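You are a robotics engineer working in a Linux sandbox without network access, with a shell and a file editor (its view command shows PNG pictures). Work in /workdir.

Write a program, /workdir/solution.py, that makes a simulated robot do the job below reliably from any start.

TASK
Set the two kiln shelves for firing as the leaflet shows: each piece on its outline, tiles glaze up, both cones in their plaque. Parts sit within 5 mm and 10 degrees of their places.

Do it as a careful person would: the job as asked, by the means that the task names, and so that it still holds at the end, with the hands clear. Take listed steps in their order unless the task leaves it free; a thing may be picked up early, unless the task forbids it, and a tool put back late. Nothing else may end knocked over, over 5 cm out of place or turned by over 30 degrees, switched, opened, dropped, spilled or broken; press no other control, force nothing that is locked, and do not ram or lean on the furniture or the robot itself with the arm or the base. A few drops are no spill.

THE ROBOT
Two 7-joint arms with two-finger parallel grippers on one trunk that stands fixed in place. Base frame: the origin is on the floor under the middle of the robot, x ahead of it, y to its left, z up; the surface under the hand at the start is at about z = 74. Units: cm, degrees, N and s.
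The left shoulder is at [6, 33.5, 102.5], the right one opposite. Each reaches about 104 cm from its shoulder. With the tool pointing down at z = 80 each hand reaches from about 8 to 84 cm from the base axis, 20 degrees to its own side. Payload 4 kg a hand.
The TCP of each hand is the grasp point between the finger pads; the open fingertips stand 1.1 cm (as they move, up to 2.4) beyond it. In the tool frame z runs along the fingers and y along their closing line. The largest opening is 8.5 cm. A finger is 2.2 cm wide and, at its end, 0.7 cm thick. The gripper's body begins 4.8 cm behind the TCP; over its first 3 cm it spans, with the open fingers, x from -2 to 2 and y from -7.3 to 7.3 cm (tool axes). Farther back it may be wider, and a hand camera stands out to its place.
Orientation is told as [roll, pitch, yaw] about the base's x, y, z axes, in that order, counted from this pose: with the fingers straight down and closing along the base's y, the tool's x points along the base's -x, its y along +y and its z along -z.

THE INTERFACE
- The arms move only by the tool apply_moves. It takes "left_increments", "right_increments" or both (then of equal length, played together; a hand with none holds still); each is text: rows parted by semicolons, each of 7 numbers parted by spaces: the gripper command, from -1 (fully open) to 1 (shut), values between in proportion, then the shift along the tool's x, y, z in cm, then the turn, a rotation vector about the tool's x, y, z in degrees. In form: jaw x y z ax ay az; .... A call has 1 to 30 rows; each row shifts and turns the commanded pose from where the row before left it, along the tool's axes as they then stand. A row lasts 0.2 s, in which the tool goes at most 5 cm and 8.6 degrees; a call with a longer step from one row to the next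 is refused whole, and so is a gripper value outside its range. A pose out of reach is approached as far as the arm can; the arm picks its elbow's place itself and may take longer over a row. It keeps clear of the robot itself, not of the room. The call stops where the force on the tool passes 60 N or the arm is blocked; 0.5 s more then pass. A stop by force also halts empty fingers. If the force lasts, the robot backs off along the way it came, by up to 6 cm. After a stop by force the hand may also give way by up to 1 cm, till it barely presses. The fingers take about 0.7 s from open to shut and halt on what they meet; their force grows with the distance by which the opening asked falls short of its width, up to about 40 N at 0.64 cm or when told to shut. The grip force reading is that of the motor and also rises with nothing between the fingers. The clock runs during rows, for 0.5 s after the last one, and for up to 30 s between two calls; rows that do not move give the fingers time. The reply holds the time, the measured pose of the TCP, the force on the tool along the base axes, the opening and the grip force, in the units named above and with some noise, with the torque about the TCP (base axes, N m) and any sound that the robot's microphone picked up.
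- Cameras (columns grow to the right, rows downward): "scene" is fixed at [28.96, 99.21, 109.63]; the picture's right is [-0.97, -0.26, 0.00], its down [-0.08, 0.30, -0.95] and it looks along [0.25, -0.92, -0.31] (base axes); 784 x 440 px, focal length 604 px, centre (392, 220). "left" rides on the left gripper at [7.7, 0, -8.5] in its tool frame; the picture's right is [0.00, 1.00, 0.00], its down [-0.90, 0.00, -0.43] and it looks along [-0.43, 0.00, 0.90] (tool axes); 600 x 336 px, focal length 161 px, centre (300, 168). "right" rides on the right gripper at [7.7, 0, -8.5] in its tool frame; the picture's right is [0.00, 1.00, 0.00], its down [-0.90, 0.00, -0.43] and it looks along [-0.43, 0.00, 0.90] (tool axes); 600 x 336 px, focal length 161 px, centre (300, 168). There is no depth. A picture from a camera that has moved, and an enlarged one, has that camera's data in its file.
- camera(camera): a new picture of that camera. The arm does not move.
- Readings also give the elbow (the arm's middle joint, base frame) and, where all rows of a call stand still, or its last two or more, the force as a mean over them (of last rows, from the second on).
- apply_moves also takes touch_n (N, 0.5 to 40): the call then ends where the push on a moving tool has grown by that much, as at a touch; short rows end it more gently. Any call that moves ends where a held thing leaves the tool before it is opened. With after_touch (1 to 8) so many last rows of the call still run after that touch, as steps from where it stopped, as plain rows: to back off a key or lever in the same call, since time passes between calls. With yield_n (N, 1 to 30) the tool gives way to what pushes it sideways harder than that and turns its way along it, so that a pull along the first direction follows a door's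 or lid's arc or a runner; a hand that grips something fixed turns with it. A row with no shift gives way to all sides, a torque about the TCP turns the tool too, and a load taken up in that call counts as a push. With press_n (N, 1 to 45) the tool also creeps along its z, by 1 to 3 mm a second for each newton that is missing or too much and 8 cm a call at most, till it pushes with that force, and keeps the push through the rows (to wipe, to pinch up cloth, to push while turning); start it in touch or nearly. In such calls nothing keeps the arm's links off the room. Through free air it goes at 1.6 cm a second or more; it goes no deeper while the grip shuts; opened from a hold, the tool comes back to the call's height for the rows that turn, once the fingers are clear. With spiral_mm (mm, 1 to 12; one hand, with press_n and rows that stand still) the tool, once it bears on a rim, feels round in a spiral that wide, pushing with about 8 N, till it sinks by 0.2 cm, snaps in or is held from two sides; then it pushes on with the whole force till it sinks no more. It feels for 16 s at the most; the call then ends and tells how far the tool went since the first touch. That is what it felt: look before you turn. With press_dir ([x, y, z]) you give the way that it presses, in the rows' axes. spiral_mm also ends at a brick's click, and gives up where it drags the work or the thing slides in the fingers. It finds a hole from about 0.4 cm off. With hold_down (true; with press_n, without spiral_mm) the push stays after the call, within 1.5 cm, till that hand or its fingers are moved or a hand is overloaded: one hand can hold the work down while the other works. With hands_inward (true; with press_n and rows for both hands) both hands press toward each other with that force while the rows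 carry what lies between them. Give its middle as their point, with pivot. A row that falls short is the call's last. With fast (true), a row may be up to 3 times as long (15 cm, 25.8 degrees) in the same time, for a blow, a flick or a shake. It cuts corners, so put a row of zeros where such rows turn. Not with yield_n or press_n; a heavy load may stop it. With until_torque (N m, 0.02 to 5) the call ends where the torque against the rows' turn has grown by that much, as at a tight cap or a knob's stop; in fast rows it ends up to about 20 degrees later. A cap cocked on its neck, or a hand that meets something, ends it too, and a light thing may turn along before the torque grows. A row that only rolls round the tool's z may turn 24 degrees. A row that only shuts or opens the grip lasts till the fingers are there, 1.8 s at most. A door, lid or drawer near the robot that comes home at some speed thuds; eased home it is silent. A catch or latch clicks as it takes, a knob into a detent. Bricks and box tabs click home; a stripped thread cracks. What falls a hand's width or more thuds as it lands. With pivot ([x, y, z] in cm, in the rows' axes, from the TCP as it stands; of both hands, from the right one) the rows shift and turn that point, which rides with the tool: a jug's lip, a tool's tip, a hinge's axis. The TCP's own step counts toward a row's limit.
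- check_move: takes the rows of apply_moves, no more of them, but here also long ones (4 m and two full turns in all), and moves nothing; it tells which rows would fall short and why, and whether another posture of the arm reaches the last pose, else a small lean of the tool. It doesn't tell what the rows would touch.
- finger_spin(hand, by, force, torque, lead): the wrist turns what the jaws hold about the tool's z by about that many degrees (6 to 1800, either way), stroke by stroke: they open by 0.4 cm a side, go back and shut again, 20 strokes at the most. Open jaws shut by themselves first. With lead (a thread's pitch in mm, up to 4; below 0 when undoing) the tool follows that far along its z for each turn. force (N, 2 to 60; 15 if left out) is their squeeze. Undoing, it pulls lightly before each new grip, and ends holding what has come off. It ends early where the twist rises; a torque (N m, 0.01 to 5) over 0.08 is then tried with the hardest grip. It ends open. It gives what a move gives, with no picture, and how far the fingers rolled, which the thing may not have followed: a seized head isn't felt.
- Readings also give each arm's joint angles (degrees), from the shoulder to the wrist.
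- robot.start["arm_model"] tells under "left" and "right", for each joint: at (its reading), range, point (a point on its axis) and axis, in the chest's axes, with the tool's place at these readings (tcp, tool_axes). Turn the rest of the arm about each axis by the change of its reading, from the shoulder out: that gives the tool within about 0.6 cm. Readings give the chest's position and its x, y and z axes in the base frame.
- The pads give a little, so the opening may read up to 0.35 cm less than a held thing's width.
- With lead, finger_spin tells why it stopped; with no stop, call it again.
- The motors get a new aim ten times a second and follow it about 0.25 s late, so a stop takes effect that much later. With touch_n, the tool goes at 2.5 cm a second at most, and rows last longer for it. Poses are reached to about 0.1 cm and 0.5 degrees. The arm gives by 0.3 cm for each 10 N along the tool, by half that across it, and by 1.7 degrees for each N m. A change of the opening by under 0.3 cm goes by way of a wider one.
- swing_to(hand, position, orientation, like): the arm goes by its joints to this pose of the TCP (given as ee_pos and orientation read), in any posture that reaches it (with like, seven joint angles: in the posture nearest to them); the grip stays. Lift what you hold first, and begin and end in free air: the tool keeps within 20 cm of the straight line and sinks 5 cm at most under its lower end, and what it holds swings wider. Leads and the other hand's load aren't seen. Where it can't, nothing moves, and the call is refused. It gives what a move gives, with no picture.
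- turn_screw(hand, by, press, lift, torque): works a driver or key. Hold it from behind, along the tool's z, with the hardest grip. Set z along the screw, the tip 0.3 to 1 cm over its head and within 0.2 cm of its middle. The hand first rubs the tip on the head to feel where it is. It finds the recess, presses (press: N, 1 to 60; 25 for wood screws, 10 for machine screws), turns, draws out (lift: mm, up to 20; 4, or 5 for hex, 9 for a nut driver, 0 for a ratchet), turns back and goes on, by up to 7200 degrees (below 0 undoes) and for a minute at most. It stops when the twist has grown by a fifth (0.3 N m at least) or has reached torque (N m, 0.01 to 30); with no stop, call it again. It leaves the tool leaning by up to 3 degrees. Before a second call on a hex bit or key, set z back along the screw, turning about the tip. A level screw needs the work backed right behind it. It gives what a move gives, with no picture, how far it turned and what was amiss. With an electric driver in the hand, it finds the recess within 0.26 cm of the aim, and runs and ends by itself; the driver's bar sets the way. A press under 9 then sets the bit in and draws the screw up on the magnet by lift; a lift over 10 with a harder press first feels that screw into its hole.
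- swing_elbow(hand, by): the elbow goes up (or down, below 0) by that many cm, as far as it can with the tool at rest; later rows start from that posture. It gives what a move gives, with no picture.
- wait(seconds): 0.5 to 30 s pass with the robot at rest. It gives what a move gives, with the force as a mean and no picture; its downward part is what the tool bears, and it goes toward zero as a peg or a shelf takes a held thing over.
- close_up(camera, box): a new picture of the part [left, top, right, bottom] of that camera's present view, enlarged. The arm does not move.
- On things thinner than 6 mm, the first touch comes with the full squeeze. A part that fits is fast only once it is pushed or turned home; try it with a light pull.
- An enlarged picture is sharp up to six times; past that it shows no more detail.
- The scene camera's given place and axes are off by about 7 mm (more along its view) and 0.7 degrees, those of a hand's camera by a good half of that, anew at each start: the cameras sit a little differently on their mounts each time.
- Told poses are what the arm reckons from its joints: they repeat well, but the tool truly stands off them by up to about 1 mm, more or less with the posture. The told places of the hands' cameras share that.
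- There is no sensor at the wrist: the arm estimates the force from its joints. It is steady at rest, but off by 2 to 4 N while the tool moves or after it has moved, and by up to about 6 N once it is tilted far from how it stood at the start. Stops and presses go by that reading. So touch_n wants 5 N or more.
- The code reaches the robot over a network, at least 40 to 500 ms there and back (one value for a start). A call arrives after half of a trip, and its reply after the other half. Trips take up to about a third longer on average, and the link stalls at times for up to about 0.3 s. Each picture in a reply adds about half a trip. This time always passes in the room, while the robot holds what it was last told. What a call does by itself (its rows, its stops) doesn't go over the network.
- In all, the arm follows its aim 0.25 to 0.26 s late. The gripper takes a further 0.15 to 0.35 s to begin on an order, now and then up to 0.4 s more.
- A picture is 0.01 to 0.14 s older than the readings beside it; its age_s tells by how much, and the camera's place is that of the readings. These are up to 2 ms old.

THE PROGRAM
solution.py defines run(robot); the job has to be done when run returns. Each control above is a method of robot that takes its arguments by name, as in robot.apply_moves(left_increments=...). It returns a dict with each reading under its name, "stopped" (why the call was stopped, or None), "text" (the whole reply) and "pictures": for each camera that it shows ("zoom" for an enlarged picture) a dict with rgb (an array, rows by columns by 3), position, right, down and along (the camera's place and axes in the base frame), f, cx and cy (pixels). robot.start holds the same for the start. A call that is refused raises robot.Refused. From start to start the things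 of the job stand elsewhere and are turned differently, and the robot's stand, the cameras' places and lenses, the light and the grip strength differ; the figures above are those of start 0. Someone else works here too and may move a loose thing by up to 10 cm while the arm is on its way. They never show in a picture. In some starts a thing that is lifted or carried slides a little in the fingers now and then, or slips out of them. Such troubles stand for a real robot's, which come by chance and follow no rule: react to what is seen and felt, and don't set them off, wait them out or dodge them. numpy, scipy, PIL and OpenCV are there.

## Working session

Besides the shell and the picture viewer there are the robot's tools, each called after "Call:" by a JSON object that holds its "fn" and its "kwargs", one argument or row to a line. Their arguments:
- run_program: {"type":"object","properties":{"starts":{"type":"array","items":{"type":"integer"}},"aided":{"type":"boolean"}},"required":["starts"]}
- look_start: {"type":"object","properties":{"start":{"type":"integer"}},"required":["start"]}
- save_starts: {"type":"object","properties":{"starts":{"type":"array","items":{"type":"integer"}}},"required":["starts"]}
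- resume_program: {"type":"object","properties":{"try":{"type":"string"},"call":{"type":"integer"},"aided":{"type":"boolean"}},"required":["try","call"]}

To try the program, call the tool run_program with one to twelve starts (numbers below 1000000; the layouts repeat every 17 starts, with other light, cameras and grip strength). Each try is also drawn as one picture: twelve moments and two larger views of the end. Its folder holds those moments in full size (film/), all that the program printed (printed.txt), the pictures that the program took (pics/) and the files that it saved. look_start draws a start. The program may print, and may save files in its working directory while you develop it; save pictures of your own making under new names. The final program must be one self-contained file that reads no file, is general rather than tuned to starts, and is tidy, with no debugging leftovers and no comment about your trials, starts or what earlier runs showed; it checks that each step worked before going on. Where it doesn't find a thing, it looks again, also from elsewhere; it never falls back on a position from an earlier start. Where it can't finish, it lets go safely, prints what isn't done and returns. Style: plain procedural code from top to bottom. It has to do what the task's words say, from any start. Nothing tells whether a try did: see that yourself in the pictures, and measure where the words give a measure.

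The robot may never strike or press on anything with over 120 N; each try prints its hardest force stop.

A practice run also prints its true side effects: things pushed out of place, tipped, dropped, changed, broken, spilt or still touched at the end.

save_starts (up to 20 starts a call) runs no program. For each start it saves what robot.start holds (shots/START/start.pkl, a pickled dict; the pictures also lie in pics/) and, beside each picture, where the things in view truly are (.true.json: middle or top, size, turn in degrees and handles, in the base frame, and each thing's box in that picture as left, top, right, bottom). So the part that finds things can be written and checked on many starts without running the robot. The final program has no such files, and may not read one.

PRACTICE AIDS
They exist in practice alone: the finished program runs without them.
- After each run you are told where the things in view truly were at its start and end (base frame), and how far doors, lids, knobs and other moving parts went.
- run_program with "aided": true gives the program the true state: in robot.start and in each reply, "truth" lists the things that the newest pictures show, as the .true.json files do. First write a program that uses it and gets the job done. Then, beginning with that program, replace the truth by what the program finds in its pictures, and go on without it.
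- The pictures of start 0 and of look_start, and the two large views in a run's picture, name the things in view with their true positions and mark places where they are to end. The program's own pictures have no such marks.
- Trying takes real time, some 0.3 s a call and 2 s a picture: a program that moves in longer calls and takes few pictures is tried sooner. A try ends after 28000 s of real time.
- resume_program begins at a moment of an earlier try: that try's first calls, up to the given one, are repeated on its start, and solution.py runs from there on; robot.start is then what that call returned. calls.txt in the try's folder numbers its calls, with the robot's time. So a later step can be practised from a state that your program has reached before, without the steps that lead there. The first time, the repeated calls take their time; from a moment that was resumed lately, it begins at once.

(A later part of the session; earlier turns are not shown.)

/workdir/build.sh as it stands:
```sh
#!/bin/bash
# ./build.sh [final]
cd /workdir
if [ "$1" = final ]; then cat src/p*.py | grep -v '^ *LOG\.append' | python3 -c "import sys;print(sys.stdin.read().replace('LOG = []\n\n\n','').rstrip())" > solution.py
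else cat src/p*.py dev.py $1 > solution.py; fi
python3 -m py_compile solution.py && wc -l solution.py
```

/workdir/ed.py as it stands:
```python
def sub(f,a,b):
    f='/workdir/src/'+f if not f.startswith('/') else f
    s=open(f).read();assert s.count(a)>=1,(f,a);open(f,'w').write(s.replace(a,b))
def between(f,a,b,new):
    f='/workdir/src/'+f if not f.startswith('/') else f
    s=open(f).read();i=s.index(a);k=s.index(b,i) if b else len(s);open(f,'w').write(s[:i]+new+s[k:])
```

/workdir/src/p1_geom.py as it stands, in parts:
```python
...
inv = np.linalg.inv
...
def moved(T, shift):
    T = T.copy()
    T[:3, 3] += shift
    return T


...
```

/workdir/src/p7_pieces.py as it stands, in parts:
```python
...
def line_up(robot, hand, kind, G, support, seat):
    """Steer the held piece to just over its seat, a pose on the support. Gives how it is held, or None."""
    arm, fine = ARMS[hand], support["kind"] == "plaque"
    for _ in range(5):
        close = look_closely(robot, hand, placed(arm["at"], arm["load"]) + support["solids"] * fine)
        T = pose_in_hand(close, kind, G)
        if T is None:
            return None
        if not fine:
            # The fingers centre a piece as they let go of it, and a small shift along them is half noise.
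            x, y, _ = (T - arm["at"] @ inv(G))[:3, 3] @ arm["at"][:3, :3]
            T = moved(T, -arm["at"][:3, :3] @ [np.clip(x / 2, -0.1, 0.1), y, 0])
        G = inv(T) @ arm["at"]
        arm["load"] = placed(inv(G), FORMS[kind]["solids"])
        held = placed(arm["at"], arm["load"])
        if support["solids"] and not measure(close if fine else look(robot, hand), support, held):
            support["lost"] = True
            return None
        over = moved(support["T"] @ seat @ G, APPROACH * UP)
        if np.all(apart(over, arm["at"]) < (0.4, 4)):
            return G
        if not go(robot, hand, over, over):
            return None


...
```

```bash
cd /workdir; python3 - <<'E'
from ed import *
sub('p7_pieces.py','''        if not fine:
            # The fingers centre a piece as they let go of it, and a small shift along them is half noise.
            x, y, _ = (T - arm["at"] @ inv(G))[:3, 3] @ arm["at"][:3, :3]
            T = moved(T, -arm["at"][:3, :3] @ [np.clip(x / 2, -0.1, 0.1), y, 0])
''','''        # The fingers centre a piece as they let go of it, and a small shift along them is half noise.
        x, y, _ = (T - arm["at"] @ inv(G))[:3, 3] @ arm["at"][:3, :3]
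        T = moved(T, -arm["at"][:3, :3] @ [np.clip(x / 2, -0.1, 0.1), y, 0])
''')
E
./build.sh; sed -n 259,283p src/p7_pieces.py; sed -n 335,500p src/p7_pieces.py
```

```text
2131 solution.py
def line_up(robot, hand, kind, G, support, seat):
    """Steer the held piece to just over its seat, a pose on the support. Gives how it is held, or None."""
    arm, fine = ARMS[hand], support["kind"] == "plaque"
    for _ in range(5):
        close = look_closely(robot, hand, placed(arm["at"], arm["load"]) + support["solids"] * fine)
        T = pose_in_hand(close, kind, G)
        if T is None:
            return None
        # The fingers centre a piece as they let go of it, and a small shift along them is half noise.
        x, y, _ = (T - arm["at"] @ inv(G))[:3, 3] @ arm["at"][:3, :3]
        T = moved(T, -arm["at"][:3, :3] @ [np.clip(x / 2, -0.1, 0.1), y, 0])
        G = inv(T) @ arm["at"]
        arm["load"] = placed(inv(G), FORMS[kind]["solids"])
        held = placed(arm["at"], arm["load"])
        if support["solids"] and not measure(close if fine else look(robot, hand), support, held):
            support["lost"] = True
            return None
        over = moved(support["T"] @ seat @ G, APPROACH * UP)
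        if np.all(apart(over, arm["at"]) < (0.4, 4)):
            return G
        if not go(robot, hand, over, over):
            return None


def lower(robot, hand, target):
    if G is not None:
        lift_elbow(robot, taker)
        before = G @ pose(z=-HOVER)
        if travel(robot, taker, moved(before, [0, 8 * SIDE[taker], 0]), taken["width"] + 1) \
                and go(robot, taker, before, before) and go(robot, taker, G, G, touch_n=8):
            set_gap(robot, taker, taken["width"] - 1.2)
        if holding(taker, taken):
            ARMS[taker]["load"], ARMS[giver]["load"] = placed(inv(taken["G"]), FORMS[kind]["solids"]), []
            giver, taker, given, taken = taker, giver, taken, given
            piece = {**piece, "T": pose(*middle_of(kind, piece["T"])[:2], TABLE["z"] + 1)}
        set_gap(robot, taker, taken["width"] + 1)
        back = ARMS[taker]["aim"] @ pose(z=-HOVER)
        go(robot, taker, back, moved(back, [0, 8 * SIDE[taker], 0]), pace=0.5)
        park(robot, taker)
    set_aside_held(robot, giver, given, piece)


def tow(robot, piece, hand):
    """Look at the piece, set the fingers down on it or round it, and draw it along the table."""
    watch(robot, hand, piece["T"][:3, 3])
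    piece = confirm(robot, hand, piece)[0]
    plan = piece and plan_tow(piece)
    if not plan or plan["blockers"]:
        return
    hand, start, pull = plan["hand"], plan["start"], plan["pull"]
    arm = ARMS[hand]
    take_turn(robot, hand)
    if travel(robot, hand, moved(start, HOVER * UP), plan["gap"]) and go(robot, hand, start, start, touch_n=10):
        if plan["shut"]:
            set_gap(robot, hand, plan["shut"])
            go(robot, hand, moved(start, pull), touch_n=15)
            set_gap(robot, hand, plan["gap"])
        else:
            go(robot, hand, moved(start, -1.2 * UP), pace=0.1, touch_n=6)
            # The press builds up before the hand moves off.
            lengths = 0, 0, 0, 0, 0.3, 0.6, 1, 1.5, norm(pull)
            stops = [moved(arm["aim"], length * pull / norm(pull)) for length in lengths]
            go(robot, hand, *stops, pace=0.25, press_n=5, press_dir=(-start[2, :3]).tolist())
            arm["aim"] = arm["at"]
    rise(robot, hand)
    forget(piece)
    recover(robot, piece["kind"], plan["end"][:3, 3])


def clear_way(robot, plan, depth=0):
    blocker = plan["blockers"][0]
    return depth < 3 and shift_aside(robot, blocker, free_spots(blocker, plan["sites"]), depth + 1)


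def shift_aside(robot, piece, goals, depth=0):
    """Move a loose piece to one of these goals on the table, or else tow it. Tells whether anything was tried."""
    plan = plan_move(piece, goals)
    if not plan or plan["blockers"]:
        plan = min(filter(None, (plan, plan_tow(piece))), key=lambda p: (len(p["blockers"]), p["cost"]), default=None)
    if not plan:
        return False
    if plan["blockers"]:
        return clear_way(robot, plan, depth)
    if "pull" in plan:
        tow(robot, piece, plan["hand"])
        return True
    plan = pick(robot, plan, goals)
    if plan and "taker" in plan:
        hand_over(robot, plan)
    elif plan:
        piece = put(robot, plan)
        if piece:
            confirm(robot, plan["hand"], piece)
    return True


def relay(robot, piece, goals):
    """Bring a piece that no hand can take straight to its seat to a spot from where one can."""
    ways = [(hand, grip["G"], grip["cost"] + put_cost(hand, piece, goal, grip))
            for grip, hand, (goal, _) in product(grips(piece["kind"], "upright"), SIDE, goals) if grip["cost"] < 3]
    spots = [(T, cost + min(arm_cost(hand, T @ G) + onward for hand, G, onward in ways))
             for T, cost in free_spots(piece)]
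    spots = [(T, cost) for T, cost in spots if cost < np.inf]
    return bool(spots) and shift_aside(robot, piece, spots)


def set_right(robot, piece):
    """Put a fallen piece back on its feet, or else where that can be done. Tells whether anything was tried."""
    goals = free_spots(piece, posture="upright")
    plan = plan_move(piece, goals)
    if not plan or plan["blockers"]:
        goals = [(T, cost + min(grip_cost(piece, T), 60)) for T, cost in free_spots(piece)]
    return shift_aside(robot, piece, goals)


def check_seat(robot, hand, piece, seat):
    """Measure a piece against what it lies on, and give it the seat if it sits right."""
    piece, view = confirm(robot, hand, piece)
    if piece and measure(view, the(SEATS[piece["kind"]][0])):
        LOG.append(("seat", piece["kind"], seat, np.min([apart(piece["T"], T) for T in seat_poses(piece["kind"], seat)], axis=0).round(2)))
        tries = CHECKS[piece["kind"], seat] = CHECKS.get((piece["kind"], seat), 0) + 1
        if sits(piece, seat, min(0.27 + 0.04 * tries, 0.4), min(4 + tries, 7.5)):
            piece["seat"] = seat
        else:
            unseat(piece)
    if piece:
        piece["checked"] = True


def review(robot, piece, seat):
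    """Go and see whether this piece sits right on that seat."""
    hand = nearer_hand(piece["T"][:3, 3])
    watch(robot, hand, piece["T"][:3, 3])
    check_seat(robot, hand, piece, seat)


def plan_seat(kind, seat):
    """The goals of a seat, the pieces that may go there, and the best plan for it."""
    goals = [(T, 0) for T in seat_poses(kind, seat)]
    pieces = [p for p in loose(kind) if apart(p["T"], goals[0][0])[0] < 3] or loose(kind)
    return goals, pieces, best_plan(pieces, goals)


def fill_seat(robot, kind, seat):
    """One attempt at getting a piece onto this seat. Tells whether there was anything to try."""
    goals, pieces, plan = plan_seat(kind, seat)
    if sits(pieces[0], seat, 0.6, 10) and not pieces[0]["checked"]:
        review(robot, pieces[0], seat)
        return True
    if not plan:
        return any(relay(robot, piece, goals) for piece in pieces)
    if plan["blockers"]:
        return clear_way(robot, plan)
    plan = pick(robot, plan, goals)
    piece = plan and put(robot, plan, the(SEATS[kind][0]))
    if piece:
        check_seat(robot, plan["hand"], piece, seat)
    return True


def awkward(kind):
    """Whether the next piece of this kind cannot go straight to its seat."""
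    plan = loose(kind) and empty_seats([kind]) and plan_seat(*empty_seats([kind])[0])[2]
    return not plan or bool(plan["blockers"])


def fill_next(robot, kinds):
    """One attempt at one of the empty seats of these kinds. Tells whether there was anything to try."""
    return any(loose(kind) and fill_seat(robot, kind, seat) for kind, seat in empty_seats(sorted(kinds, key=awkward)))


def inspect(robot, shelf, kinds):
    """Look at a shelf from two sides. What does not sit right on it any more loses its seat."""
    hand, views = nearer_hand(shelf["T"][:3, 3]), []
    for turn in (-45, 45):
        watch(robot, hand, shelf["T"][:3, 3] + 3 * UP, 25, turn)
        study(look(robot, hand))
        views.append(look_closely(robot, hand, shelf["solids"] + solids_of(t for t in THINGS if t["kind"] in kinds)))
    set_pose_with_load(shelf, refine_finely(views, shelf["kind"], shelf["T"], screens_for(shelf))[0])
    for piece, seat in [(p, p["seat"]) for kind in kinds for p in all_of(kind) if p["seat"] is not None]:
        T, share = refine_finely(views, piece["kind"], piece["T"], screens_for(piece))
        set_pose(piece, T)
        LOG.append(("inspect", piece["kind"], seat, round(share, 2), piece["lost"], np.min([apart(T, P) for P in seat_poses(piece["kind"], seat)], axis=0).round(2)))
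        least_share, distance = (0.4, 0.4) if piece["inspected"] else (0.65, 0.3)
        piece["inspected"] = True
        if share < least_share or piece["lost"] or not sits(piece, seat, distance, 7.5):
            unseat(piece)
```

Call:
{"fn": "run_program", "kwargs": {
  "starts": [51,62,52,53,54,55,56,57,58,59,60,61],
  "aided": true
}}

```text
start 51: the program ran to its end; ended at 738 s after 395 calls; force stops 0; side effects: none; picture: runs/044_start51/film.png
truly, at the start (base frame, cm): bottom shelf middle [58.0, -14.6, 75.1], turned -89.0 degrees; upper shelf middle [49.9, 22.9, 78.2], turned -67.0 degrees; small hexagon middle [40.5, -23.6, 74.5], turned -3.0 degrees; small hexagon middle [69.3, -55.6, 74.5], turned 91.0 degrees; small hexagon middle [75.9, -27.3, 74.5], turned -124.0 degrees; small hexagon middle [45.8, -35.8, 74.5], turned -137.0 degrees; small hexagon middle [44.0, -45.9, 74.5], turned 149.0 degrees; small hexagon middle [60.3, -41.5, 74.5], turned 56.0 degrees; small hexagon middle [70.8, -46.4, 74.5], turned 178.0 degrees; small hexagon middle [87.3, -44.4, 74.5], turned 101.0 degrees; shelf prop middle [68.7, -37.6, 76.5], turned 119.0 degrees; shelf prop middle [75.1, -0.7, 76.5], turned -137.0 degrees; shelf prop middle [74.5, -17.1, 76.5], turned -29.0 degrees; shelf prop middle [70.5, 6.7, 76.5], turned -159.0 degrees; small oblong middle [75.1, 46.4, 74.5], turned 95.0 degrees; short liner middle [80.7, 36.8, 74.5], turned -92.0 degrees
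truly, at the end (base frame, cm): bottom shelf middle [58.0, -14.6, 75.1], turned -89.0 degrees; upper shelf middle [58.1, -14.7, 82.0], turned -90.0 degrees; small hexagon middle [51.4, -20.4, 76.7], turned 151.0 degrees; small hexagon middle [64.8, -8.7, 76.7], turned -89.0 degrees; small hexagon middle [58.1, -20.3, 76.7], turned -89.0 degrees; small hexagon middle [51.3, -8.8, 76.7], turned 150.0 degrees; small hexagon middle [64.8, -20.4, 76.7], turned 91.0 degrees; shelf prop middle [52.2, -2.8, 78.7], turned 90.0 degrees; shelf prop middle [52.4, -26.4, 78.7], turned -179.0 degrees; shelf prop middle [63.7, -26.4, 78.7], turned -180.0 degrees; small oblong middle [54.4, -22.9, 83.3], turned -90.0 degrees; short liner middle [62.2, -22.8, 83.3], turned -90.0 degrees; witness cone middle [60.6, -14.6, 86.4], turned -90.0 degrees; small oblong middle [61.6, -6.4, 83.3], turned -90.0 degrees; short liner middle [53.8, -6.3, 83.3], turned 90.0 degrees; witness cone middle [55.0, -14.6, 86.4], turned -90.0 degrees
The hexagon was not where the fingers closed; looking again.
Both shelves are set.

start 62: the program ran to its end; ended at 700 s after 366 calls; force stops 0; side effects: none; picture: runs/044_start62/film.png
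truly, at the start (base frame, cm): bottom shelf middle [58.3, -15.0, 75.1], turned -90.0 degrees; upper shelf middle [55.6, 23.9, 78.2], turned -89.0 degrees; small hexagon middle [68.1, -52.0, 74.5], turned -2.0 degrees; small hexagon middle [53.6, -37.5, 74.5], turned -18.0 degrees; small hexagon middle [82.0, -30.6, 74.5], turned -4.0 degrees; small hexagon middle [46.6, -50.7, 74.5], turned 41.0 degrees; small hexagon middle [41.0, -35.7, 74.5], turned -114.0 degrees; small hexagon middle [56.1, -56.4, 74.5], turned -128.0 degrees; small hexagon middle [68.0, -42.4, 74.5], turned -65.0 degrees; small hexagon middle [91.6, -34.8, 74.5], turned 10.0 degrees; shelf prop middle [43.6, -2.0, 76.5], turned -1.0 degrees; shelf prop middle [75.5, -21.2, 76.5], turned 148.0 degrees; shelf prop middle [78.0, 24.7, 76.5], turned 165.0 degrees; shelf prop middle [53.4, 3.7, 76.5], turned 154.0 degrees; small oblong middle [67.5, 17.3, 74.5], turned 165.0 degrees; short liner middle [69.6, 7.1, 74.5], turned 16.0 degrees
truly, at the end (base frame, cm): bottom shelf middle [58.3, -15.0, 75.1], turned -90.0 degrees; upper shelf middle [58.4, -15.1, 82.0], turned -90.0 degrees; small hexagon middle [51.7, -9.2, 76.7], turned -30.0 degrees; small hexagon middle [51.6, -20.8, 76.7], turned 30.0 degrees; small hexagon middle [58.3, -20.9, 76.7], turned 150.0 degrees; small hexagon middle [65.1, -9.1, 76.7], turned -90.0 degrees; small hexagon middle [65.0, -20.7, 76.7], turned -30.0 degrees; shelf prop middle [52.7, -26.7, 78.7], turned 180.0 degrees; shelf prop middle [64.0, -26.8, 78.7], turned 90.0 degrees; small oblong middle [54.7, -23.3, 83.3], turned 90.0 degrees; short liner middle [54.2, -6.8, 83.3], turned -90.0 degrees; witness cone middle [55.4, -14.9, 86.4], turned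 -90.0 degrees; small oblong middle [62.0, -6.7, 83.3], turned -91.0 degrees; short liner middle [62.5, -23.2, 83.3], turned -90.0 degrees; witness cone middle [61.0, -15.0, 86.4], turned -90.0 degrees; cone plaque middle [58.3, -15.0, 83.4], turned -90.0 degrees
Both shelves are set.

start 52: the program ran to its end; ended at 621 s after 388 calls; force stops 0; side effects: none; picture: runs/044_start52/film.png
truly, at the start (base frame, cm): bottom shelf middle [53.7, -11.0, 75.1], turned 54.0 degrees; upper shelf middle [51.6, 22.1, 78.2], turned -65.0 degrees; small hexagon middle [51.1, -41.9, 74.5], turned -78.0 degrees; small hexagon middle [59.0, -36.4, 74.5], turned -81.0 degrees; small hexagon middle [68.0, -38.6, 74.5], turned -104.0 degrees; small hexagon middle [35.2, -36.1, 74.5], turned -1.0 degrees; small hexagon middle [44.6, -51.1, 74.5], turned 122.0 degrees; small hexagon middle [62.2, -48.8, 74.5], turned 27.0 degrees; small hexagon middle [82.8, -44.7, 74.5], turned -85.0 degrees; small hexagon middle [79.1, -34.7, 74.5], turned 43.0 degrees; shelf prop middle [76.0, -8.5, 76.5], turned 1.0 degrees; shelf prop middle [85.3, -26.7, 76.5], turned 66.0 degrees; shelf prop middle [69.7, 14.5, 76.5], turned -109.0 degrees; shelf prop middle [70.9, 22.6, 76.5], turned 120.0 degrees; small oblong middle [71.7, 29.7, 74.5], turned 173.0 degrees; short liner middle [74.8, 14.0, 74.5], turned -82.0 degrees
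truly, at the end (base frame, cm): bottom shelf middle [53.7, -11.0, 75.1], turned 54.0 degrees; upper shelf middle [53.8, -11.0, 82.0], turned -126.0 degrees; small hexagon middle [56.5, -13.0, 76.7], turned -126.0 degrees; small hexagon middle [44.8, -11.8, 76.7], turned -6.0 degrees; small hexagon middle [51.8, -2.4, 76.7], turned -126.0 degrees; small hexagon middle [55.7, -19.6, 76.7], turned -126.0 degrees; small hexagon middle [62.5, -10.3, 76.7], turned 54.0 degrees; shelf prop middle [42.2, -17.3, 78.7], turned -36.0 degrees; shelf prop middle [51.2, -23.9, 78.7], turned 53.0 degrees; small oblong middle [61.7, -6.5, 83.3], turned 53.0 degrees; short liner middle [52.3, -20.2, 83.3], turned -126.0 degrees; witness cone middle [56.1, -12.5, 86.4], turned 52.0 degrees; small oblong middle [46.2, -15.5, 83.3], turned 53.0 degrees; short liner middle [55.3, -1.8, 83.3], turned -126.0 degrees; witness cone middle [51.7, -9.2, 86.4], turned 54.0 degrees; cone plaque middle [53.9, -10.9, 83.4], turned 53.0 degrees
Both shelves are set.

start 53: the program ran to its end; ended at 628 s after 394 calls; force stops 0; side effects: none; picture: runs/044_start53/film.png
truly, at the start (base frame, cm): bottom shelf middle [51.4, -5.8, 75.1], turned 2.0 degrees; upper shelf middle [51.0, 33.6, 78.2], turned -83.0 degrees; small hexagon middle [51.7, -27.2, 74.5], turned 0.0 degrees; small hexagon middle [61.2, -44.5, 74.5], turned -150.0 degrees; small hexagon middle [41.6, -25.5, 74.5], turned -4.0 degrees; small hexagon middle [49.1, -38.9, 74.5], turned -39.0 degrees; small hexagon middle [85.3, -37.4, 74.5], turned 17.0 degrees; small hexagon middle [63.1, -28.4, 74.5], turned -97.0 degrees; small hexagon middle [86.4, -15.4, 74.5], turned -98.0 degrees; small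 hexagon middle [76.5, -25.6, 74.5], turned -87.0 degrees; shelf prop middle [71.8, 2.3, 76.5], turned -114.0 degrees; shelf prop middle [61.8, 11.8, 76.5], turned 133.0 degrees; shelf prop middle [71.5, -13.8, 76.5], turned 158.0 degrees; shelf prop middle [42.8, 12.5, 76.5], turned 125.0 degrees; small oblong middle [67.0, 22.7, 74.5], turned 126.0 degrees; short liner middle [76.3, 28.6, 74.5], turned -89.0 degrees
truly, at the end (base frame, cm): bottom shelf middle [51.4, -5.8, 75.1], turned 2.0 degrees; upper shelf middle [51.5, -5.9, 82.0], turned 2.0 degrees; small hexagon middle [57.0, 1.0, 76.7], turned -58.0 degrees; small hexagon middle [45.6, -6.1, 76.7], turned -58.0 degrees; small hexagon middle [45.9, -12.6, 76.7], turned -58.0 degrees; small hexagon middle [51.5, -9.2, 76.7], turned -58.0 degrees; small hexagon middle [45.4, 0.7, 76.7], turned 2.0 degrees; small hexagon middle [57.5, -12.3, 76.7], turned -178.0 degrees; shelf prop middle [39.7, -11.8, 78.7], turned -178.0 degrees; small oblong middle [43.2, -2.4, 83.3], turned -178.0 degrees; short liner middle [59.8, -1.3, 83.3], turned 2.0 degrees; witness cone middle [51.7, -8.5, 86.4], turned 2.0 degrees; small oblong middle [60.0, -9.1, 83.3], turned 2.0 degrees; short liner middle [43.4, -10.4, 83.3], turned 2.0 degrees; witness cone middle [51.5, -2.9, 86.4], turned 3.0 degrees; cone plaque middle [51.5, -5.7, 83.4], turned -178.0 degrees
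Both shelves are set.

start 54: the program ran to its end; ended at 757 s after 438 calls; force stops 0; side effects: none; picture: runs/044_start54/film.png
truly, at the start (base frame, cm): bottom shelf middle [43.2, -9.3, 75.1], turned 52.0 degrees; upper shelf middle [52.8, 20.9, 78.2], turned -89.0 degrees; small hexagon middle [56.3, -39.3, 74.5], turned -58.0 degrees; small hexagon middle [71.8, -55.8, 74.5], turned -97.0 degrees; small hexagon middle [91.9, -30.8, 74.5], turned -89.0 degrees; small hexagon middle [49.9, -48.2, 74.5], turned -156.0 degrees; small hexagon middle [42.6, -35.4, 74.5], turned -113.0 degrees; small hexagon middle [66.4, -43.3, 74.5], turned 25.0 degrees; small hexagon middle [72.0, -33.5, 74.5], turned -47.0 degrees; small hexagon middle [87.1, -41.6, 74.5], turned 32.0 degrees; shelf prop middle [67.1, 3.1, 76.5], turned 19.0 degrees; shelf prop middle [65.3, -15.0, 76.5], turned -31.0 degrees; shelf prop middle [65.4, 21.9, 76.5], turned -83.0 degrees; shelf prop middle [65.0, -8.1, 76.5], turned -106.0 degrees; small oblong middle [31.9, 17.0, 74.5], turned 129.0 degrees; short liner middle [70.3, 13.8, 74.5], turned 61.0 degrees
truly, at the end (base frame, cm): bottom shelf middle [43.2, -9.3, 75.1], turned 52.0 degrees; upper shelf middle [43.2, -9.2, 82.0], turned -128.0 degrees; small hexagon middle [45.9, -11.4, 76.7], turned -68.0 degrees; small hexagon middle [52.1, -8.9, 76.7], turned -68.0 degrees; small hexagon middle [44.8, -18.0, 76.7], turned 171.0 degrees; small hexagon middle [39.6, -13.9, 76.7], turned -68.0 degrees; small hexagon middle [41.6, -0.6, 76.7], turned 172.0 degrees; small hexagon middle [46.8, -4.8, 76.7], turned -8.0 degrees; small hexagon middle [34.3, -9.7, 76.7], turned -128.0 degrees; shelf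 prop middle [40.3, -21.9, 78.7], turned -39.0 degrees; shelf prop middle [54.9, -3.5, 78.7], turned -38.0 degrees; shelf prop middle [31.5, -15.0, 78.7], turned -129.0 degrees; small oblong middle [51.2, -5.0, 83.3], turned 52.0 degrees; short liner middle [45.1, 0.1, 83.3], turned -129.0 degrees; witness cone middle [45.6, -10.9, 86.4], turned -129.0 degrees; small oblong middle [35.2, -13.5, 83.3], turned 52.0 degrees
The oblong slipped out of the fingers; looking for it.
Both shelves are set.

start 55: the program ran to its end; ended at 852 s after 470 calls; force stops 0; side effects: none; picture: runs/044_start55/film.png
truly, at the start (base frame, cm): bottom shelf middle [45.9, -15.1, 75.1], turned 127.0 degrees; upper shelf middle [62.6, 16.9, 78.2], turned -89.0 degrees; small hexagon middle [55.7, -42.3, 74.5], turned -113.0 degrees; small hexagon middle [62.1, -51.6, 74.5], turned 59.0 degrees; small hexagon middle [75.1, -47.7, 74.5], turned 34.0 degrees; small hexagon middle [44.4, -41.0, 74.5], turned 114.0 degrees; small hexagon middle [48.8, -53.7, 74.5], turned -8.0 degrees; small hexagon middle [97.1, -27.5, 74.5], turned -139.0 degrees; small hexagon middle [78.8, -31.1, 74.5], turned -4.0 degrees; small hexagon middle [74.3, -57.7, 74.5], turned -155.0 degrees; shelf prop middle [68.7, -30.2, 76.5], turned -145.0 degrees; shelf prop middle [79.4, -20.0, 76.5], turned -42.0 degrees; shelf prop middle [76.0, -1.8, 76.5], turned -159.0 degrees; shelf prop middle [67.1, -22.2, 76.5], turned 174.0 degrees; small oblong middle [68.8, -2.4, 74.5], turned -99.0 degrees; short liner middle [74.3, 13.7, 74.5], turned -67.0 degrees
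truly, at the end (base frame, cm): bottom shelf middle [45.9, -15.1, 75.1], turned 127.0 degrees; upper shelf middle [46.0, -15.1, 82.0], turned -54.0 degrees; small hexagon middle [37.2, -14.4, 76.7], turned 67.0 degrees; small hexagon middle [43.3, -17.1, 76.7], turned 126.0 degrees; small hexagon middle [54.7, -15.7, 76.7], turned -173.0 degrees; small hexagon middle [47.9, -6.4, 76.7], turned 67.0 degrees; small hexagon middle [44.0, -23.7, 76.7], turned -54.0 degrees; shelf prop middle [57.4, -21.3, 78.7], turned -144.0 degrees; shelf prop middle [48.4, -27.9, 78.7], turned 126.0 degrees; shelf prop middle [34.4, -8.9, 78.7], turned -143.0 degrees; small oblong middle [48.1, -23.7, 83.3], turned 126.0 degrees; short liner middle [37.5, -10.9, 83.3], turned -54.0 degrees; witness cone middle [48.2, -13.6, 86.4], turned -54.0 degrees; small oblong middle [44.0, -6.4, 83.3], turned 127.0 degrees; short liner middle [54.2, -19.2, 83.3], turned 126.0 degrees; witness cone middle [43.7, -16.7, 86.4], turned -54.0 degrees
The hexagon slipped out of the fingers; looking for it.
The oblong slipped out of the fingers; looking for it.
Both shelves are set.

start 56: the program ran to its end; ended at 609 s after 362 calls; force stops 0; side effects: none; picture: runs/044_start56/film.png
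truly, at the start (base frame, cm): bottom shelf middle [58.3, -20.0, 75.1], turned -90.0 degrees; upper shelf middle [55.5, 12.2, 78.2], turned -90.0 degrees; small hexagon middle [37.4, -26.0, 74.5], turned 104.0 degrees; small hexagon middle [50.0, -51.5, 74.5], turned -137.0 degrees; small hexagon middle [28.8, -47.4, 74.5], turned -103.0 degrees; small hexagon middle [78.0, -33.8, 74.5], turned -95.0 degrees; small hexagon middle [67.4, -61.6, 74.5], turned -172.0 degrees; small hexagon middle [41.0, -41.4, 74.5], turned -173.0 degrees; small hexagon middle [66.8, -41.4, 74.5], turned -164.0 degrees; small hexagon middle [92.5, -35.8, 74.5], turned 156.0 degrees; shelf prop middle [76.3, -12.9, 76.5], turned -108.0 degrees; shelf prop middle [54.9, -42.4, 76.5], turned -5.0 degrees; shelf prop middle [36.0, -4.9, 76.5], turned -141.0 degrees; shelf prop middle [66.7, -0.8, 76.5], turned 69.0 degrees; small oblong middle [72.0, 12.4, 74.5], turned -24.0 degrees; short liner middle [73.5, 26.1, 74.5], turned -87.0 degrees
truly, at the end (base frame, cm): bottom shelf middle [58.3, -20.0, 75.1], turned -90.0 degrees; upper shelf middle [58.4, -20.0, 82.0], turned -90.0 degrees; small hexagon middle [51.7, -25.8, 76.7], turned -30.0 degrees; small hexagon middle [51.8, -14.2, 76.7], turned -150.0 degrees; small hexagon middle [65.1, -14.1, 76.7], turned -90.0 degrees; small hexagon middle [65.0, -25.8, 76.7], turned 150.0 degrees; shelf prop middle [64.0, -31.8, 78.7], turned -90.0 degrees; shelf prop middle [52.8, -8.2, 78.7], turned -180.0 degrees; shelf prop middle [52.7, -31.8, 78.7], turned 90.0 degrees; small oblong middle [62.0, -11.8, 83.3], turned -91.0 degrees; short liner middle [62.6, -28.3, 83.3], turned -91.0 degrees; witness cone middle [55.7, -20.0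, 86.4], turned -91.0 degrees; small oblong middle [54.7, -28.3, 83.3], turned -90.0 degrees; short liner middle [54.1, -11.7, 83.3], turned -90.0 degrees; witness cone middle [61.3, -20.1, 86.4], turned -91.0 degrees; cone plaque middle [58.6, -20.0, 83.4], turned 89.0 degrees
Both shelves are set.

start 57: the program ran to its end; ended at 714 s after 400 calls; force stops 0; side effects: none; picture: runs/044_start57/film.png
truly, at the start (base frame, cm): bottom shelf middle [58.3, -20.0, 75.1], turned -90.0 degrees; upper shelf middle [56.0, 19.8, 78.2], turned -87.0 degrees; small hexagon middle [39.0, -26.3, 74.5], turned -37.0 degrees; small hexagon middle [64.9, -41.0, 74.5], turned -105.0 degrees; small hexagon middle [39.6, -36.7, 74.5], turned 49.0 degrees; small hexagon middle [53.9, -55.1, 74.5], turned -46.0 degrees; small hexagon middle [39.0, -47.2, 74.5], turned -124.0 degrees; small hexagon middle [79.8, -46.0, 74.5], turned 93.0 degrees; small hexagon middle [88.4, -33.8, 74.5], turned -172.0 degrees; small hexagon middle [74.7, -27.1, 74.5], turned 55.0 degrees; shelf prop middle [70.0, -51.4, 76.5], turned -179.0 degrees; shelf prop middle [74.4, -5.6, 76.5], turned 64.0 degrees; shelf prop middle [54.0, 1.3, 76.5], turned 175.0 degrees; shelf prop middle [71.8, 0.4, 76.5], turned -91.0 degrees; small oblong middle [72.0, 21.1, 74.5], turned 8.0 degrees; short liner middle [74.2, 8.7, 74.5], turned -80.0 degrees
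truly, at the end (base frame, cm): bottom shelf middle [58.3, -20.0, 75.1], turned -90.0 degrees; upper shelf middle [58.3, -20.0, 82.0], turned -91.0 degrees; small hexagon middle [51.7, -14.1, 76.7], turned -30.0 degrees; small hexagon middle [51.7, -25.8, 76.7], turned 150.0 degrees; shelf prop middle [63.9, -31.7, 78.7], turned 0.0 degrees; shelf prop middle [52.8, -8.2, 78.7], turned 90.0 degrees; shelf prop middle [52.9, -31.9, 78.7], turned -90.0 degrees; small oblong middle [54.6, -28.3, 83.3], turned -91.0 degrees; short liner middle [54.1, -11.7, 83.3], turned -90.0 degrees; witness cone middle [55.3, -20.1, 86.4], turned 90.0 degrees; small oblong middle [62.0, -11.8, 83.3], turned 89.0 degrees; short liner middle [62.4, -28.4, 83.3], turned 89.0 degrees; witness cone middle [61.0, -20.2, 86.4], turned 90.0 degrees; cone plaque middle [58.2, -20.1, 83.4], turned -90.0 degrees; insulator bead middle [50.8, -85.0, 75.0], turned -93.0 degrees; insulator bead middle [57.8, -88.0, 75.0], turned -88.0 degrees
Both shelves are set.

start 58: the program ran to its end; ended at 668 s after 376 calls; force stops 0; side effects: none; picture: runs/044_start58/film.png
truly, at the start (base frame, cm): bottom shelf middle [46.4, -23.7, 75.1], turned -8.0 degrees; upper shelf middle [57.4, 10.9, 78.2], turned -87.0 degrees; small hexagon middle [41.9, -46.4, 74.5], turned 129.0 degrees; small hexagon middle [54.7, -42.0, 74.5], turned -27.0 degrees; small hexagon middle [86.2, -43.9, 74.5], turned -51.0 degrees; small hexagon middle [66.2, -54.3, 74.5], turned 45.0 degrees; small hexagon middle [50.6, -66.5, 74.5], turned -22.0 degrees; small hexagon middle [83.6, -54.9, 74.5], turned 160.0 degrees; small hexagon middle [75.1, -42.4, 74.5], turned 163.0 degrees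; small hexagon middle [56.3, -56.5, 74.5], turned 80.0 degrees; shelf prop middle [66.5, -23.2, 76.5], turned -147.0 degrees; shelf prop middle [74.8, -10.3, 76.5], turned 168.0 degrees; shelf prop middle [66.2, -40.9, 76.5], turned -56.0 degrees; shelf prop middle [45.0, -5.6, 76.5], turned -55.0 degrees; small oblong middle [61.0, -2.5, 74.5], turned -6.0 degrees; short liner middle [84.8, 20.9, 74.5], turned 34.0 degrees
truly, at the end (base frame, cm): bottom shelf middle [46.4, -23.7, 75.1], turned -8.0 degrees; upper shelf middle [46.5, -23.6, 82.0], turned -9.0 degrees; small hexagon middle [46.0, -26.9, 76.7], turned -68.0 degrees; small hexagon middle [53.1, -17.7, 76.7], turned -8.0 degrees; small hexagon middle [52.2, -24.3, 76.7], turned 52.0 degrees; small hexagon middle [39.8, -29.5, 76.7], turned 52.0 degrees; small hexagon middle [51.3, -31.0, 76.7], turned 112.0 degrees; small hexagon middle [41.6, -16.2, 76.7], turned -68.0 degrees; small hexagon middle [40.7, -22.8, 76.7], turned 112.0 degrees; shelf prop middle [57.3, -30.7, 78.7], turned -98.0 degrees; shelf prop middle [34.0, -27.6, 78.7], turned -98.0 degrees; small oblong middle [54.2, -28.4, 83.3], turned -9.0 degrees; short liner middle [55.3, -20.9, 83.3], turned -8.0 degrees; witness cone middle [46.9, -21.0, 86.4], turned -9.0 degrees; small oblong middle [38.8, -18.9, 83.3], turned -9.0 degrees; short liner middle [37.5, -26.7, 83.3], turned -9.0 degrees
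Both shelves are set.

start 59: the program ran to its end; ended at 779 s after 409 calls; force stops 0; side effects: none; picture: runs/044_start59/film.png
truly, at the start (base frame, cm): bottom shelf middle [60.0, -15.3, 75.1], turned -90.0 degrees; upper shelf middle [56.6, 17.2, 78.2], turned -96.0 degrees; small hexagon middle [81.2, -45.8, 74.5], turned -44.0 degrees; small hexagon middle [39.9, -16.0, 74.5], turned 63.0 degrees; small hexagon middle [55.8, -54.3, 74.5], turned -111.0 degrees; small hexagon middle [38.4, -25.0, 74.5], turned 107.0 degrees; small hexagon middle [53.6, -44.7, 74.5], turned 65.0 degrees; small hexagon middle [33.8, -40.3, 74.5], turned 137.0 degrees; small hexagon middle [79.8, -34.3, 74.5], turned -40.0 degrees; small hexagon middle [75.3, -24.0, 74.5], turned -93.0 degrees; shelf prop middle [74.9, -15.1, 76.5], turned -59.0 degrees; shelf prop middle [84.4, -26.6, 76.5], turned 160.0 degrees; shelf prop middle [69.1, 29.2, 76.5], turned -57.0 degrees; shelf prop middle [70.8, 7.8, 76.5], turned -74.0 degrees; small oblong middle [66.8, 16.5, 74.5], turned -82.0 degrees; short liner middle [89.6, 30.0, 74.5], turned -85.0 degrees
truly, at the end (base frame, cm): bottom shelf middle [60.0, -15.3, 75.1], turned -90.0 degrees; upper shelf middle [59.9, -15.2, 82.0], turned -89.0 degrees; small hexagon middle [60.1, -21.0, 76.7], turned 151.0 degrees; small hexagon middle [53.3, -21.1, 76.7], turned 151.0 degrees; small hexagon middle [53.2, -9.6, 76.7], turned -150.0 degrees; shelf prop middle [54.4, -3.5, 78.7], turned -89.0 degrees; shelf prop middle [65.8, -27.1, 78.7], turned -179.0 degrees; shelf prop middle [54.3, -27.2, 78.7], turned -179.0 degrees; small oblong middle [56.3, -23.7, 83.3], turned -89.0 degrees; short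 liner middle [64.2, -23.4, 83.3], turned -89.0 degrees; witness cone middle [56.8, -15.3, 86.4], turned -90.0 degrees; small oblong middle [63.5, -6.8, 83.3], turned 91.0 degrees; short liner middle [55.6, -6.9, 83.3], turned -89.0 degrees; witness cone middle [62.4, -15.2, 86.4], turned -89.0 degrees; cone plaque middle [59.6, -15.3, 83.4], turned -89.0 degrees; insulator bead middle [50.8, -80.0, 75.0], turned -93.0 degrees
The hexagon was not where the fingers closed; looking again.
Both shelves are set.

start 60: the program ran to its end; ended at 703 s after 454 calls; force stops 0; side effects: none; picture: runs/044_start60/film.png
truly, at the start (base frame, cm): bottom shelf middle [56.7, -8.7, 75.1], turned -89.0 degrees; upper shelf middle [53.8, 25.8, 78.2], turned -97.0 degrees; small hexagon middle [54.3, -29.3, 74.5], turned -42.0 degrees; small hexagon middle [44.7, -33.0, 74.5], turned -1.0 degrees; small hexagon middle [65.1, -29.8, 74.5], turned -146.0 degrees; small hexagon middle [37.0, -15.7, 74.5], turned 173.0 degrees; small hexagon middle [53.3, -43.5, 74.5], turned 101.0 degrees; small hexagon middle [64.4, -48.3, 74.5], turned -73.0 degrees; small hexagon middle [90.5, -24.1, 74.5], turned -32.0 degrees; small hexagon middle [75.0, -26.5, 74.5], turned -132.0 degrees; shelf prop middle [74.0, -38.8, 76.5], turned -174.0 degrees; shelf prop middle [71.5, -0.9, 76.5], turned 142.0 degrees; shelf prop middle [75.4, 5.4, 76.5], turned 94.0 degrees; shelf prop middle [68.5, 14.3, 76.5], turned 35.0 degrees; small oblong middle [36.3, 24.4, 74.5], turned -9.0 degrees; short liner middle [71.5, 25.8, 74.5], turned 71.0 degrees
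truly, at the end (base frame, cm): bottom shelf middle [56.7, -8.7, 75.1], turned -89.0 degrees; upper shelf middle [56.6, -8.8, 82.0], turned -89.0 degrees; small hexagon middle [56.8, -14.6, 76.7], turned 91.0 degrees; small hexagon middle [50.0, -3.1, 76.7], turned 91.0 degrees; small hexagon middle [63.4, -2.9, 76.7], turned -30.0 degrees; small hexagon middle [63.6, -14.4, 76.7], turned -89.0 degrees; small hexagon middle [50.1, -14.7, 76.7], turned -89.0 degrees; shelf prop middle [51.3, -20.7, 78.7], turned -179.0 degrees; shelf prop middle [62.6, -20.4, 78.7], turned 91.0 degrees; small oblong middle [60.0, -0.6, 83.3], turned 91.0 degrees; short liner middle [52.4, -0.6, 83.3], turned -88.0 degrees; witness cone middle [59.3, -8.9, 86.4], turned 91.0 degrees; small oblong middle [53.4, -17.7, 83.3], turned -89.0 degrees; short liner middle [61.1, -17.0, 83.3], turned 91.0 degrees; witness cone middle [53.8, -9.1, 86.4], turned 91.0 degrees; cone plaque middle [56.6, -8.9, 83.4], turned -89.0 degrees
The liner was not where the fingers closed; looking again.
Both shelves are set.

start 61: the program ran to its end; ended at 604 s after 366 calls; force stops 0; side effects: none; picture: runs/044_start61/film.png
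truly, at the start (base frame, cm): bottom shelf middle [48.0, -12.4, 75.1], turned 172.0 degrees; upper shelf middle [60.0, 28.9, 78.2], turned -91.0 degrees; small hexagon middle [75.2, -30.4, 74.5], turned 87.0 degrees; small hexagon middle [39.2, -43.1, 74.5], turned -122.0 degrees; small hexagon middle [58.9, -37.3, 74.5], turned -70.0 degrees; small hexagon middle [40.0, -32.6, 74.5], turned 126.0 degrees; small hexagon middle [83.3, -39.0, 74.5], turned 70.0 degrees; small hexagon middle [63.6, -50.5, 74.5], turned -128.0 degrees; small hexagon middle [48.1, -41.5, 74.5], turned -95.0 degrees; small hexagon middle [72.3, -7.3, 74.5], turned -102.0 degrees; shelf prop middle [81.9, -21.3, 76.5], turned -77.0 degrees; shelf prop middle [68.3, -22.2, 76.5], turned -39.0 degrees; shelf prop middle [49.0, 10.8, 76.5], turned 8.0 degrees; shelf prop middle [75.6, 29.9, 76.5], turned -90.0 degrees; small oblong middle [68.8, 12.8, 74.5], turned -113.0 degrees; short liner middle [76.3, 20.5, 74.5], turned -87.0 degrees
truly, at the end (base frame, cm): bottom shelf middle [48.0, -12.4, 75.1], turned 172.0 degrees; upper shelf middle [48.1, -12.5, 82.0], turned -7.0 degrees; small hexagon middle [52.8, -19.9, 76.7], turned -8.0 degrees; small hexagon middle [41.4, -18.3, 76.7], turned -68.0 degrees; small hexagon middle [42.4, -11.6, 76.7], turned 112.0 degrees; small hexagon middle [54.8, -6.7, 76.7], turned 112.0 degrees; small hexagon middle [53.8, -13.2, 76.7], turned -127.0 degrees; small hexagon middle [47.6, -15.7, 76.7], turned -8.0 degrees; small hexagon middle [43.3, -5.0, 76.7], turned -8.0 degrees; shelf prop middle [59.0, -19.5, 78.7], turned -8.0 degrees; shelf prop middle [37.2, -5.2, 78.7], turned -8.0 degrees; shelf prop middle [35.7, -16.4, 78.7], turned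 -8.0 degrees; shelf prop middle [60.6, -8.4, 78.7], turned -98.0 degrees; small oblong middle [40.2, -7.7, 83.3], turned 173.0 degrees; short liner middle [56.9, -9.2, 83.3], turned -7.0 degrees; witness cone middle [47.9, -15.1, 86.4], turned -7.0 degrees
The hexagon was not where the fingers closed; looking again.
Both shelves are set.
```

```bash
cd /workdir; cat chk.py; cat t23.py; python3 t23.py 'runs/044_start*'; grep -n "seat \|inspect\|not where\|slipped" runs/044_start60/log.txt | tail -50
```

```text
import sys, numpy as np
from itertools import product
HEX=[(0,3.342),(0,-3.342),*product((5.786,-5.786),[0]),*product((5.786,-5.786),(6.684,-6.684))]
S={'h':('B',HEX,60,76.7),'p':('B',list(product((11.77,-11.77),(5.586,-5.586))),90,78.7),'U':('B',[(0,0)],180,82.0),
   'l':('U',[(8.278,4.19),(-8.278,-4.19)],180,83.3),'o':('U',[(8.278,-3.591),(-8.278,3.591)],180,83.3),'c':('U',[(0,2.8),(0,-2.8)],180,86.4),'q':('U',[(0,0)],180,83.4)}
for line in open(sys.argv[1]):
    k,rest=line.split(':'); items=[(w.split()[0],*map(float,w.split()[1:])) for w in rest.split(';')]
    ref={i[0]:i for i in items}; worst={};wa=0;wb=0
    for n,x,y,z,a in items:
        if n=='B': continue
        base,spots,per,zz=S[n]
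        def err(b):
            _,bx,by,_,ba=ref[b];c,s=np.cos(np.radians(ba)),np.sin(np.radians(ba))
            return min(np.hypot(bx+c*u-s*v-x,by+s*u+c*v-y) for u,v in spots),abs((a-ba+per/2)%per-per/2)
        e,t=err(base);wb=max(wb,err('B')[0])
        worst[n]=max(worst.get(n,0),round(e,2));wa=max(wa,t)
        if abs(z-zz)>.11: print('  z off',n,z)
    cones=[i[4] for i in items if i[0]=='c']
    print(k,' '.join(f'{n}={v:.2f}' for n,v in worst.items()),'| angle',wa,'| vs bottom %.2f'%wb,'| cones',cones)
from offl import *
from multiprocessing import Pool
def one(d):
    L=open(d+'/log.txt').read().split('\n');cams=[];cl=[];last=None;low=None;put={};rows=[];insp={}
    for l in L:
        m=re.match(r'(\d+) (camera|close_up)',l)
        if m: (cams if m.group(2)=='camera' else cl).append(int(m.group(1)))
        if re.match(r' +measure \w+ shelf',l): last=cams[-1]
        if 'lowered to' in l: low=last
        m=re.match(r' +seat (\w+) (\d)',l)
        if m and low: put[m.group(1),int(m.group(2))]=low;low=None
        m=re.match(r' +inspect (\w+) (\d)',l)
        if m and (m.group(1),int(m.group(2))) in put and m.group(1)!='cone':
            k=(m.group(1),int(m.group(2)));insp.setdefault(tuple(cl[-2:]),[]).append((k,put.pop(k)))
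    for ns,items in insp.items():
        views=[state(d,n) for n in ns];name=SEATS[items[0][0][0]][0];sh=the(name)
        T=refine(views,name,sh['T'],screens_for(sh),spread=(1,1,.3,0,0,15))[0];set_pose_with_load(sh,T)
        errs={}
        for (kind,seat),n in items:
            p=[p for p in all_of(kind) if p['seat']==seat]
            if p:
                P,s=refine_finely(views,kind,p[0]['T'],screens_for(p[0]))
                if s>.6: errs[kind,seat,n]=(inv(T)@P)[:2,3]-SEATS[kind][1][seat][:2,3]
        for (kind,seat,n),e in errs.items():
            v=state(d,n);sh=the(name);arm=ARMS[v['hand']];scr=[*placed(arm['at'],arm['load']),*screens_for(sh)]
            A,sa=refine_finely([v],name,sh['T'],scr)
            out=[]
            for sp in ((1,1,.3,0,0,15),(1,1,.3,.5,.5,15)):
                Bf,sb=refine([v],name,sh['T'],scr,spread=sp)
                s=SEATS[kind][1][seat];out+=[(inv(Bf)@A@s)[:3,3]-s[:3,3],sb]
            rows.append((d,kind,seat,n,v['hand'],e,sa,*out,(inv(A)@arm['at'])[:3,:3],tool_numbers(arm['at'])))
    return rows
if __name__=='__main__':
    ds=sorted(glob.glob(sys.argv[1]))
    rows=sum(Pool(4).map(one,ds),[]);pickle.dump(rows,open('my/t23.pkl','wb'))
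    for kind in ('hexagon','prop','plaque','liner','oblong'):
        R=[r for r in rows if r[1]==kind];e=np.array([r[5] for r in R]);
        print(kind,len(R),'rms',np.sqrt((e**2).sum(1).mean()).round(3),'max',norm(e,axis=1).max().round(2),'share',np.mean([r[6] for r in R]).round(2))
        for k in (7,9):
            p=np.array([r[k][:2] for r in R]);z=np.array([r[k][2] for r in R])
            print('   pred rms',np.sqrt((p**2).sum(1).mean()).round(3),'slope',((e*p).sum()/(p*p).sum()).round(2),'after',np.sqrt(((e-p)**2).sum(1).mean()).round(3),'max',norm(e-p,axis=1).max().round(2),'z',z.mean().round(2),z.std().round(2),'share',np.mean([r[k+1] for r in R]).round(2))
hexagon 91 rms 0.101 max 0.23 share 0.98
   pred rms 0.012 slope 0.3 after 0.102 max 0.23 z 0.03 0.02 share 0.99
   pred rms 0.013 slope 0.03 after 0.102 max 0.23 z 0.03 0.02 share 0.99
prop 48 rms 0.107 max 0.19 share 0.92
   pred rms 0.043 slope 0.96 after 0.098 max 0.18 z 0.02 0.05 share 0.92
   pred rms 0.05 slope 0.85 after 0.099 max 0.17 z 0.01 0.09 share 0.92
plaque 12 rms 0.179 max 0.41 share 0.98
   pred rms 0.007 slope -4.69 after 0.181 max 0.4 z 0.02 0.02 share 0.99
   pred rms 0.011 slope -1.5 after 0.181 max 0.41 z 0.02 0.02 share 0.99
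liner 23 rms 0.22 max 0.35 share 0.93
   pred rms 0.026 slope 2.11 after 0.215 max 0.36 z 0.04 0.02 share 0.94
   pred rms 0.027 slope 2.3 after 0.214 max 0.36 z 0.04 0.02 share 0.94
oblong 24 rms 0.139 max 0.28 share 0.91
   pred rms 0.022 slope 0.65 after 0.138 max 0.27 z 0.02 0.02 share 0.91
   pred rms 0.02 slope 0.85 after 0.138 max 0.27 z 0.03 0.02 share 0.91
191:    seat hexagon 3 [0.05 0.01]
216:    seat hexagon 4 [0.16 0.55]
244:    seat hexagon 5 [0.07 2.21]
269:    seat hexagon 6 [0.19 0.22]
296:    seat hexagon 7 [0.04 0.27]
327:    seat prop 0 [0.11 0.47]
353:    seat prop 1 [0.11 0.05]
380:    seat prop 2 [0.07 0.17]
407:    seat prop 3 [0.02 0.7 ]
415:    inspect hexagon 0 0.87 False [0.05 0.32]
416:    inspect hexagon 1 0.96 False [0.02 0.44]
417:    inspect hexagon 2 0.82 False [0.06 0.22]
418:    inspect hexagon 3 0.77 False [0.06 0.04]
419:    inspect hexagon 4 0.57 False [0.08 2.43]
420:    inspect hexagon 5 0.69 False [0.05 0.7 ]
421:    inspect hexagon 6 0.62 False [0.21 0.03]
422:    inspect hexagon 7 0.74 False [0.01 0.09]
423:    inspect prop 0 0.79 False [0.08 0.79]
424:    inspect prop 1 0.81 False [0.14 0.43]
425:    inspect prop 2 0.83 False [0.08 0.9 ]
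426:    inspect prop 3 0.69 False [0.08 0.54]
434:    seat hexagon 4 [0.06 0.33]
442:    seat hexagon 6 [0.03 0.13]
508:    seat plaque 0 [0.17 0.09]
520:>>> The liner was not where the fingers closed; looking again.
562:    seat liner 0 [0.12 0.43]
589:    seat liner 1 [0.1  0.61]
616:    seat oblong 0 [0.05 0.02]
644:    seat oblong 1 [0.05 0.4 ]
672:    seat cone 0 [0.08 0.53]
699:    seat cone 1 [0.17 0.83]
707:    inspect plaque 0 0.59 False [0.41 0.19]
708:    inspect liner 0 0.77 False [0.17 0.52]
709:    inspect liner 1 0.65 False [0.32 0.11]
710:    inspect oblong 0 0.93 False [0.07 0.03]
711:    inspect oblong 1 0.93 False [0.18 0.3 ]
712:    inspect cone 0 0.9 False [0.08 0.08]
713:    inspect cone 1 0.98 False [0.03 0.07]
721:    seat plaque 0 [0.36 0.45]
805:    seat plaque 0 [0.11 0.02]
814:    seat liner 1 [0.1  0.33]
842:    seat cone 0 [0.07 0.47]
870:    seat cone 1 [0.11 0.13]
877:    inspect plaque 0 0.71 False [0.12 0.14]
878:    inspect liner 0 0.76 False [0.14 0.22]
879:    inspect liner 1 0.73 False [0.1  0.53]
880:    inspect oblong 0 0.91 False [0.07 0.03]
881:    inspect oblong 1 0.79 False [0.13 0.11]
882:    inspect cone 0 0.91 False [0.06 0.32]
883:    inspect cone 1 0.94 False [0.06 0.5 ]
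```

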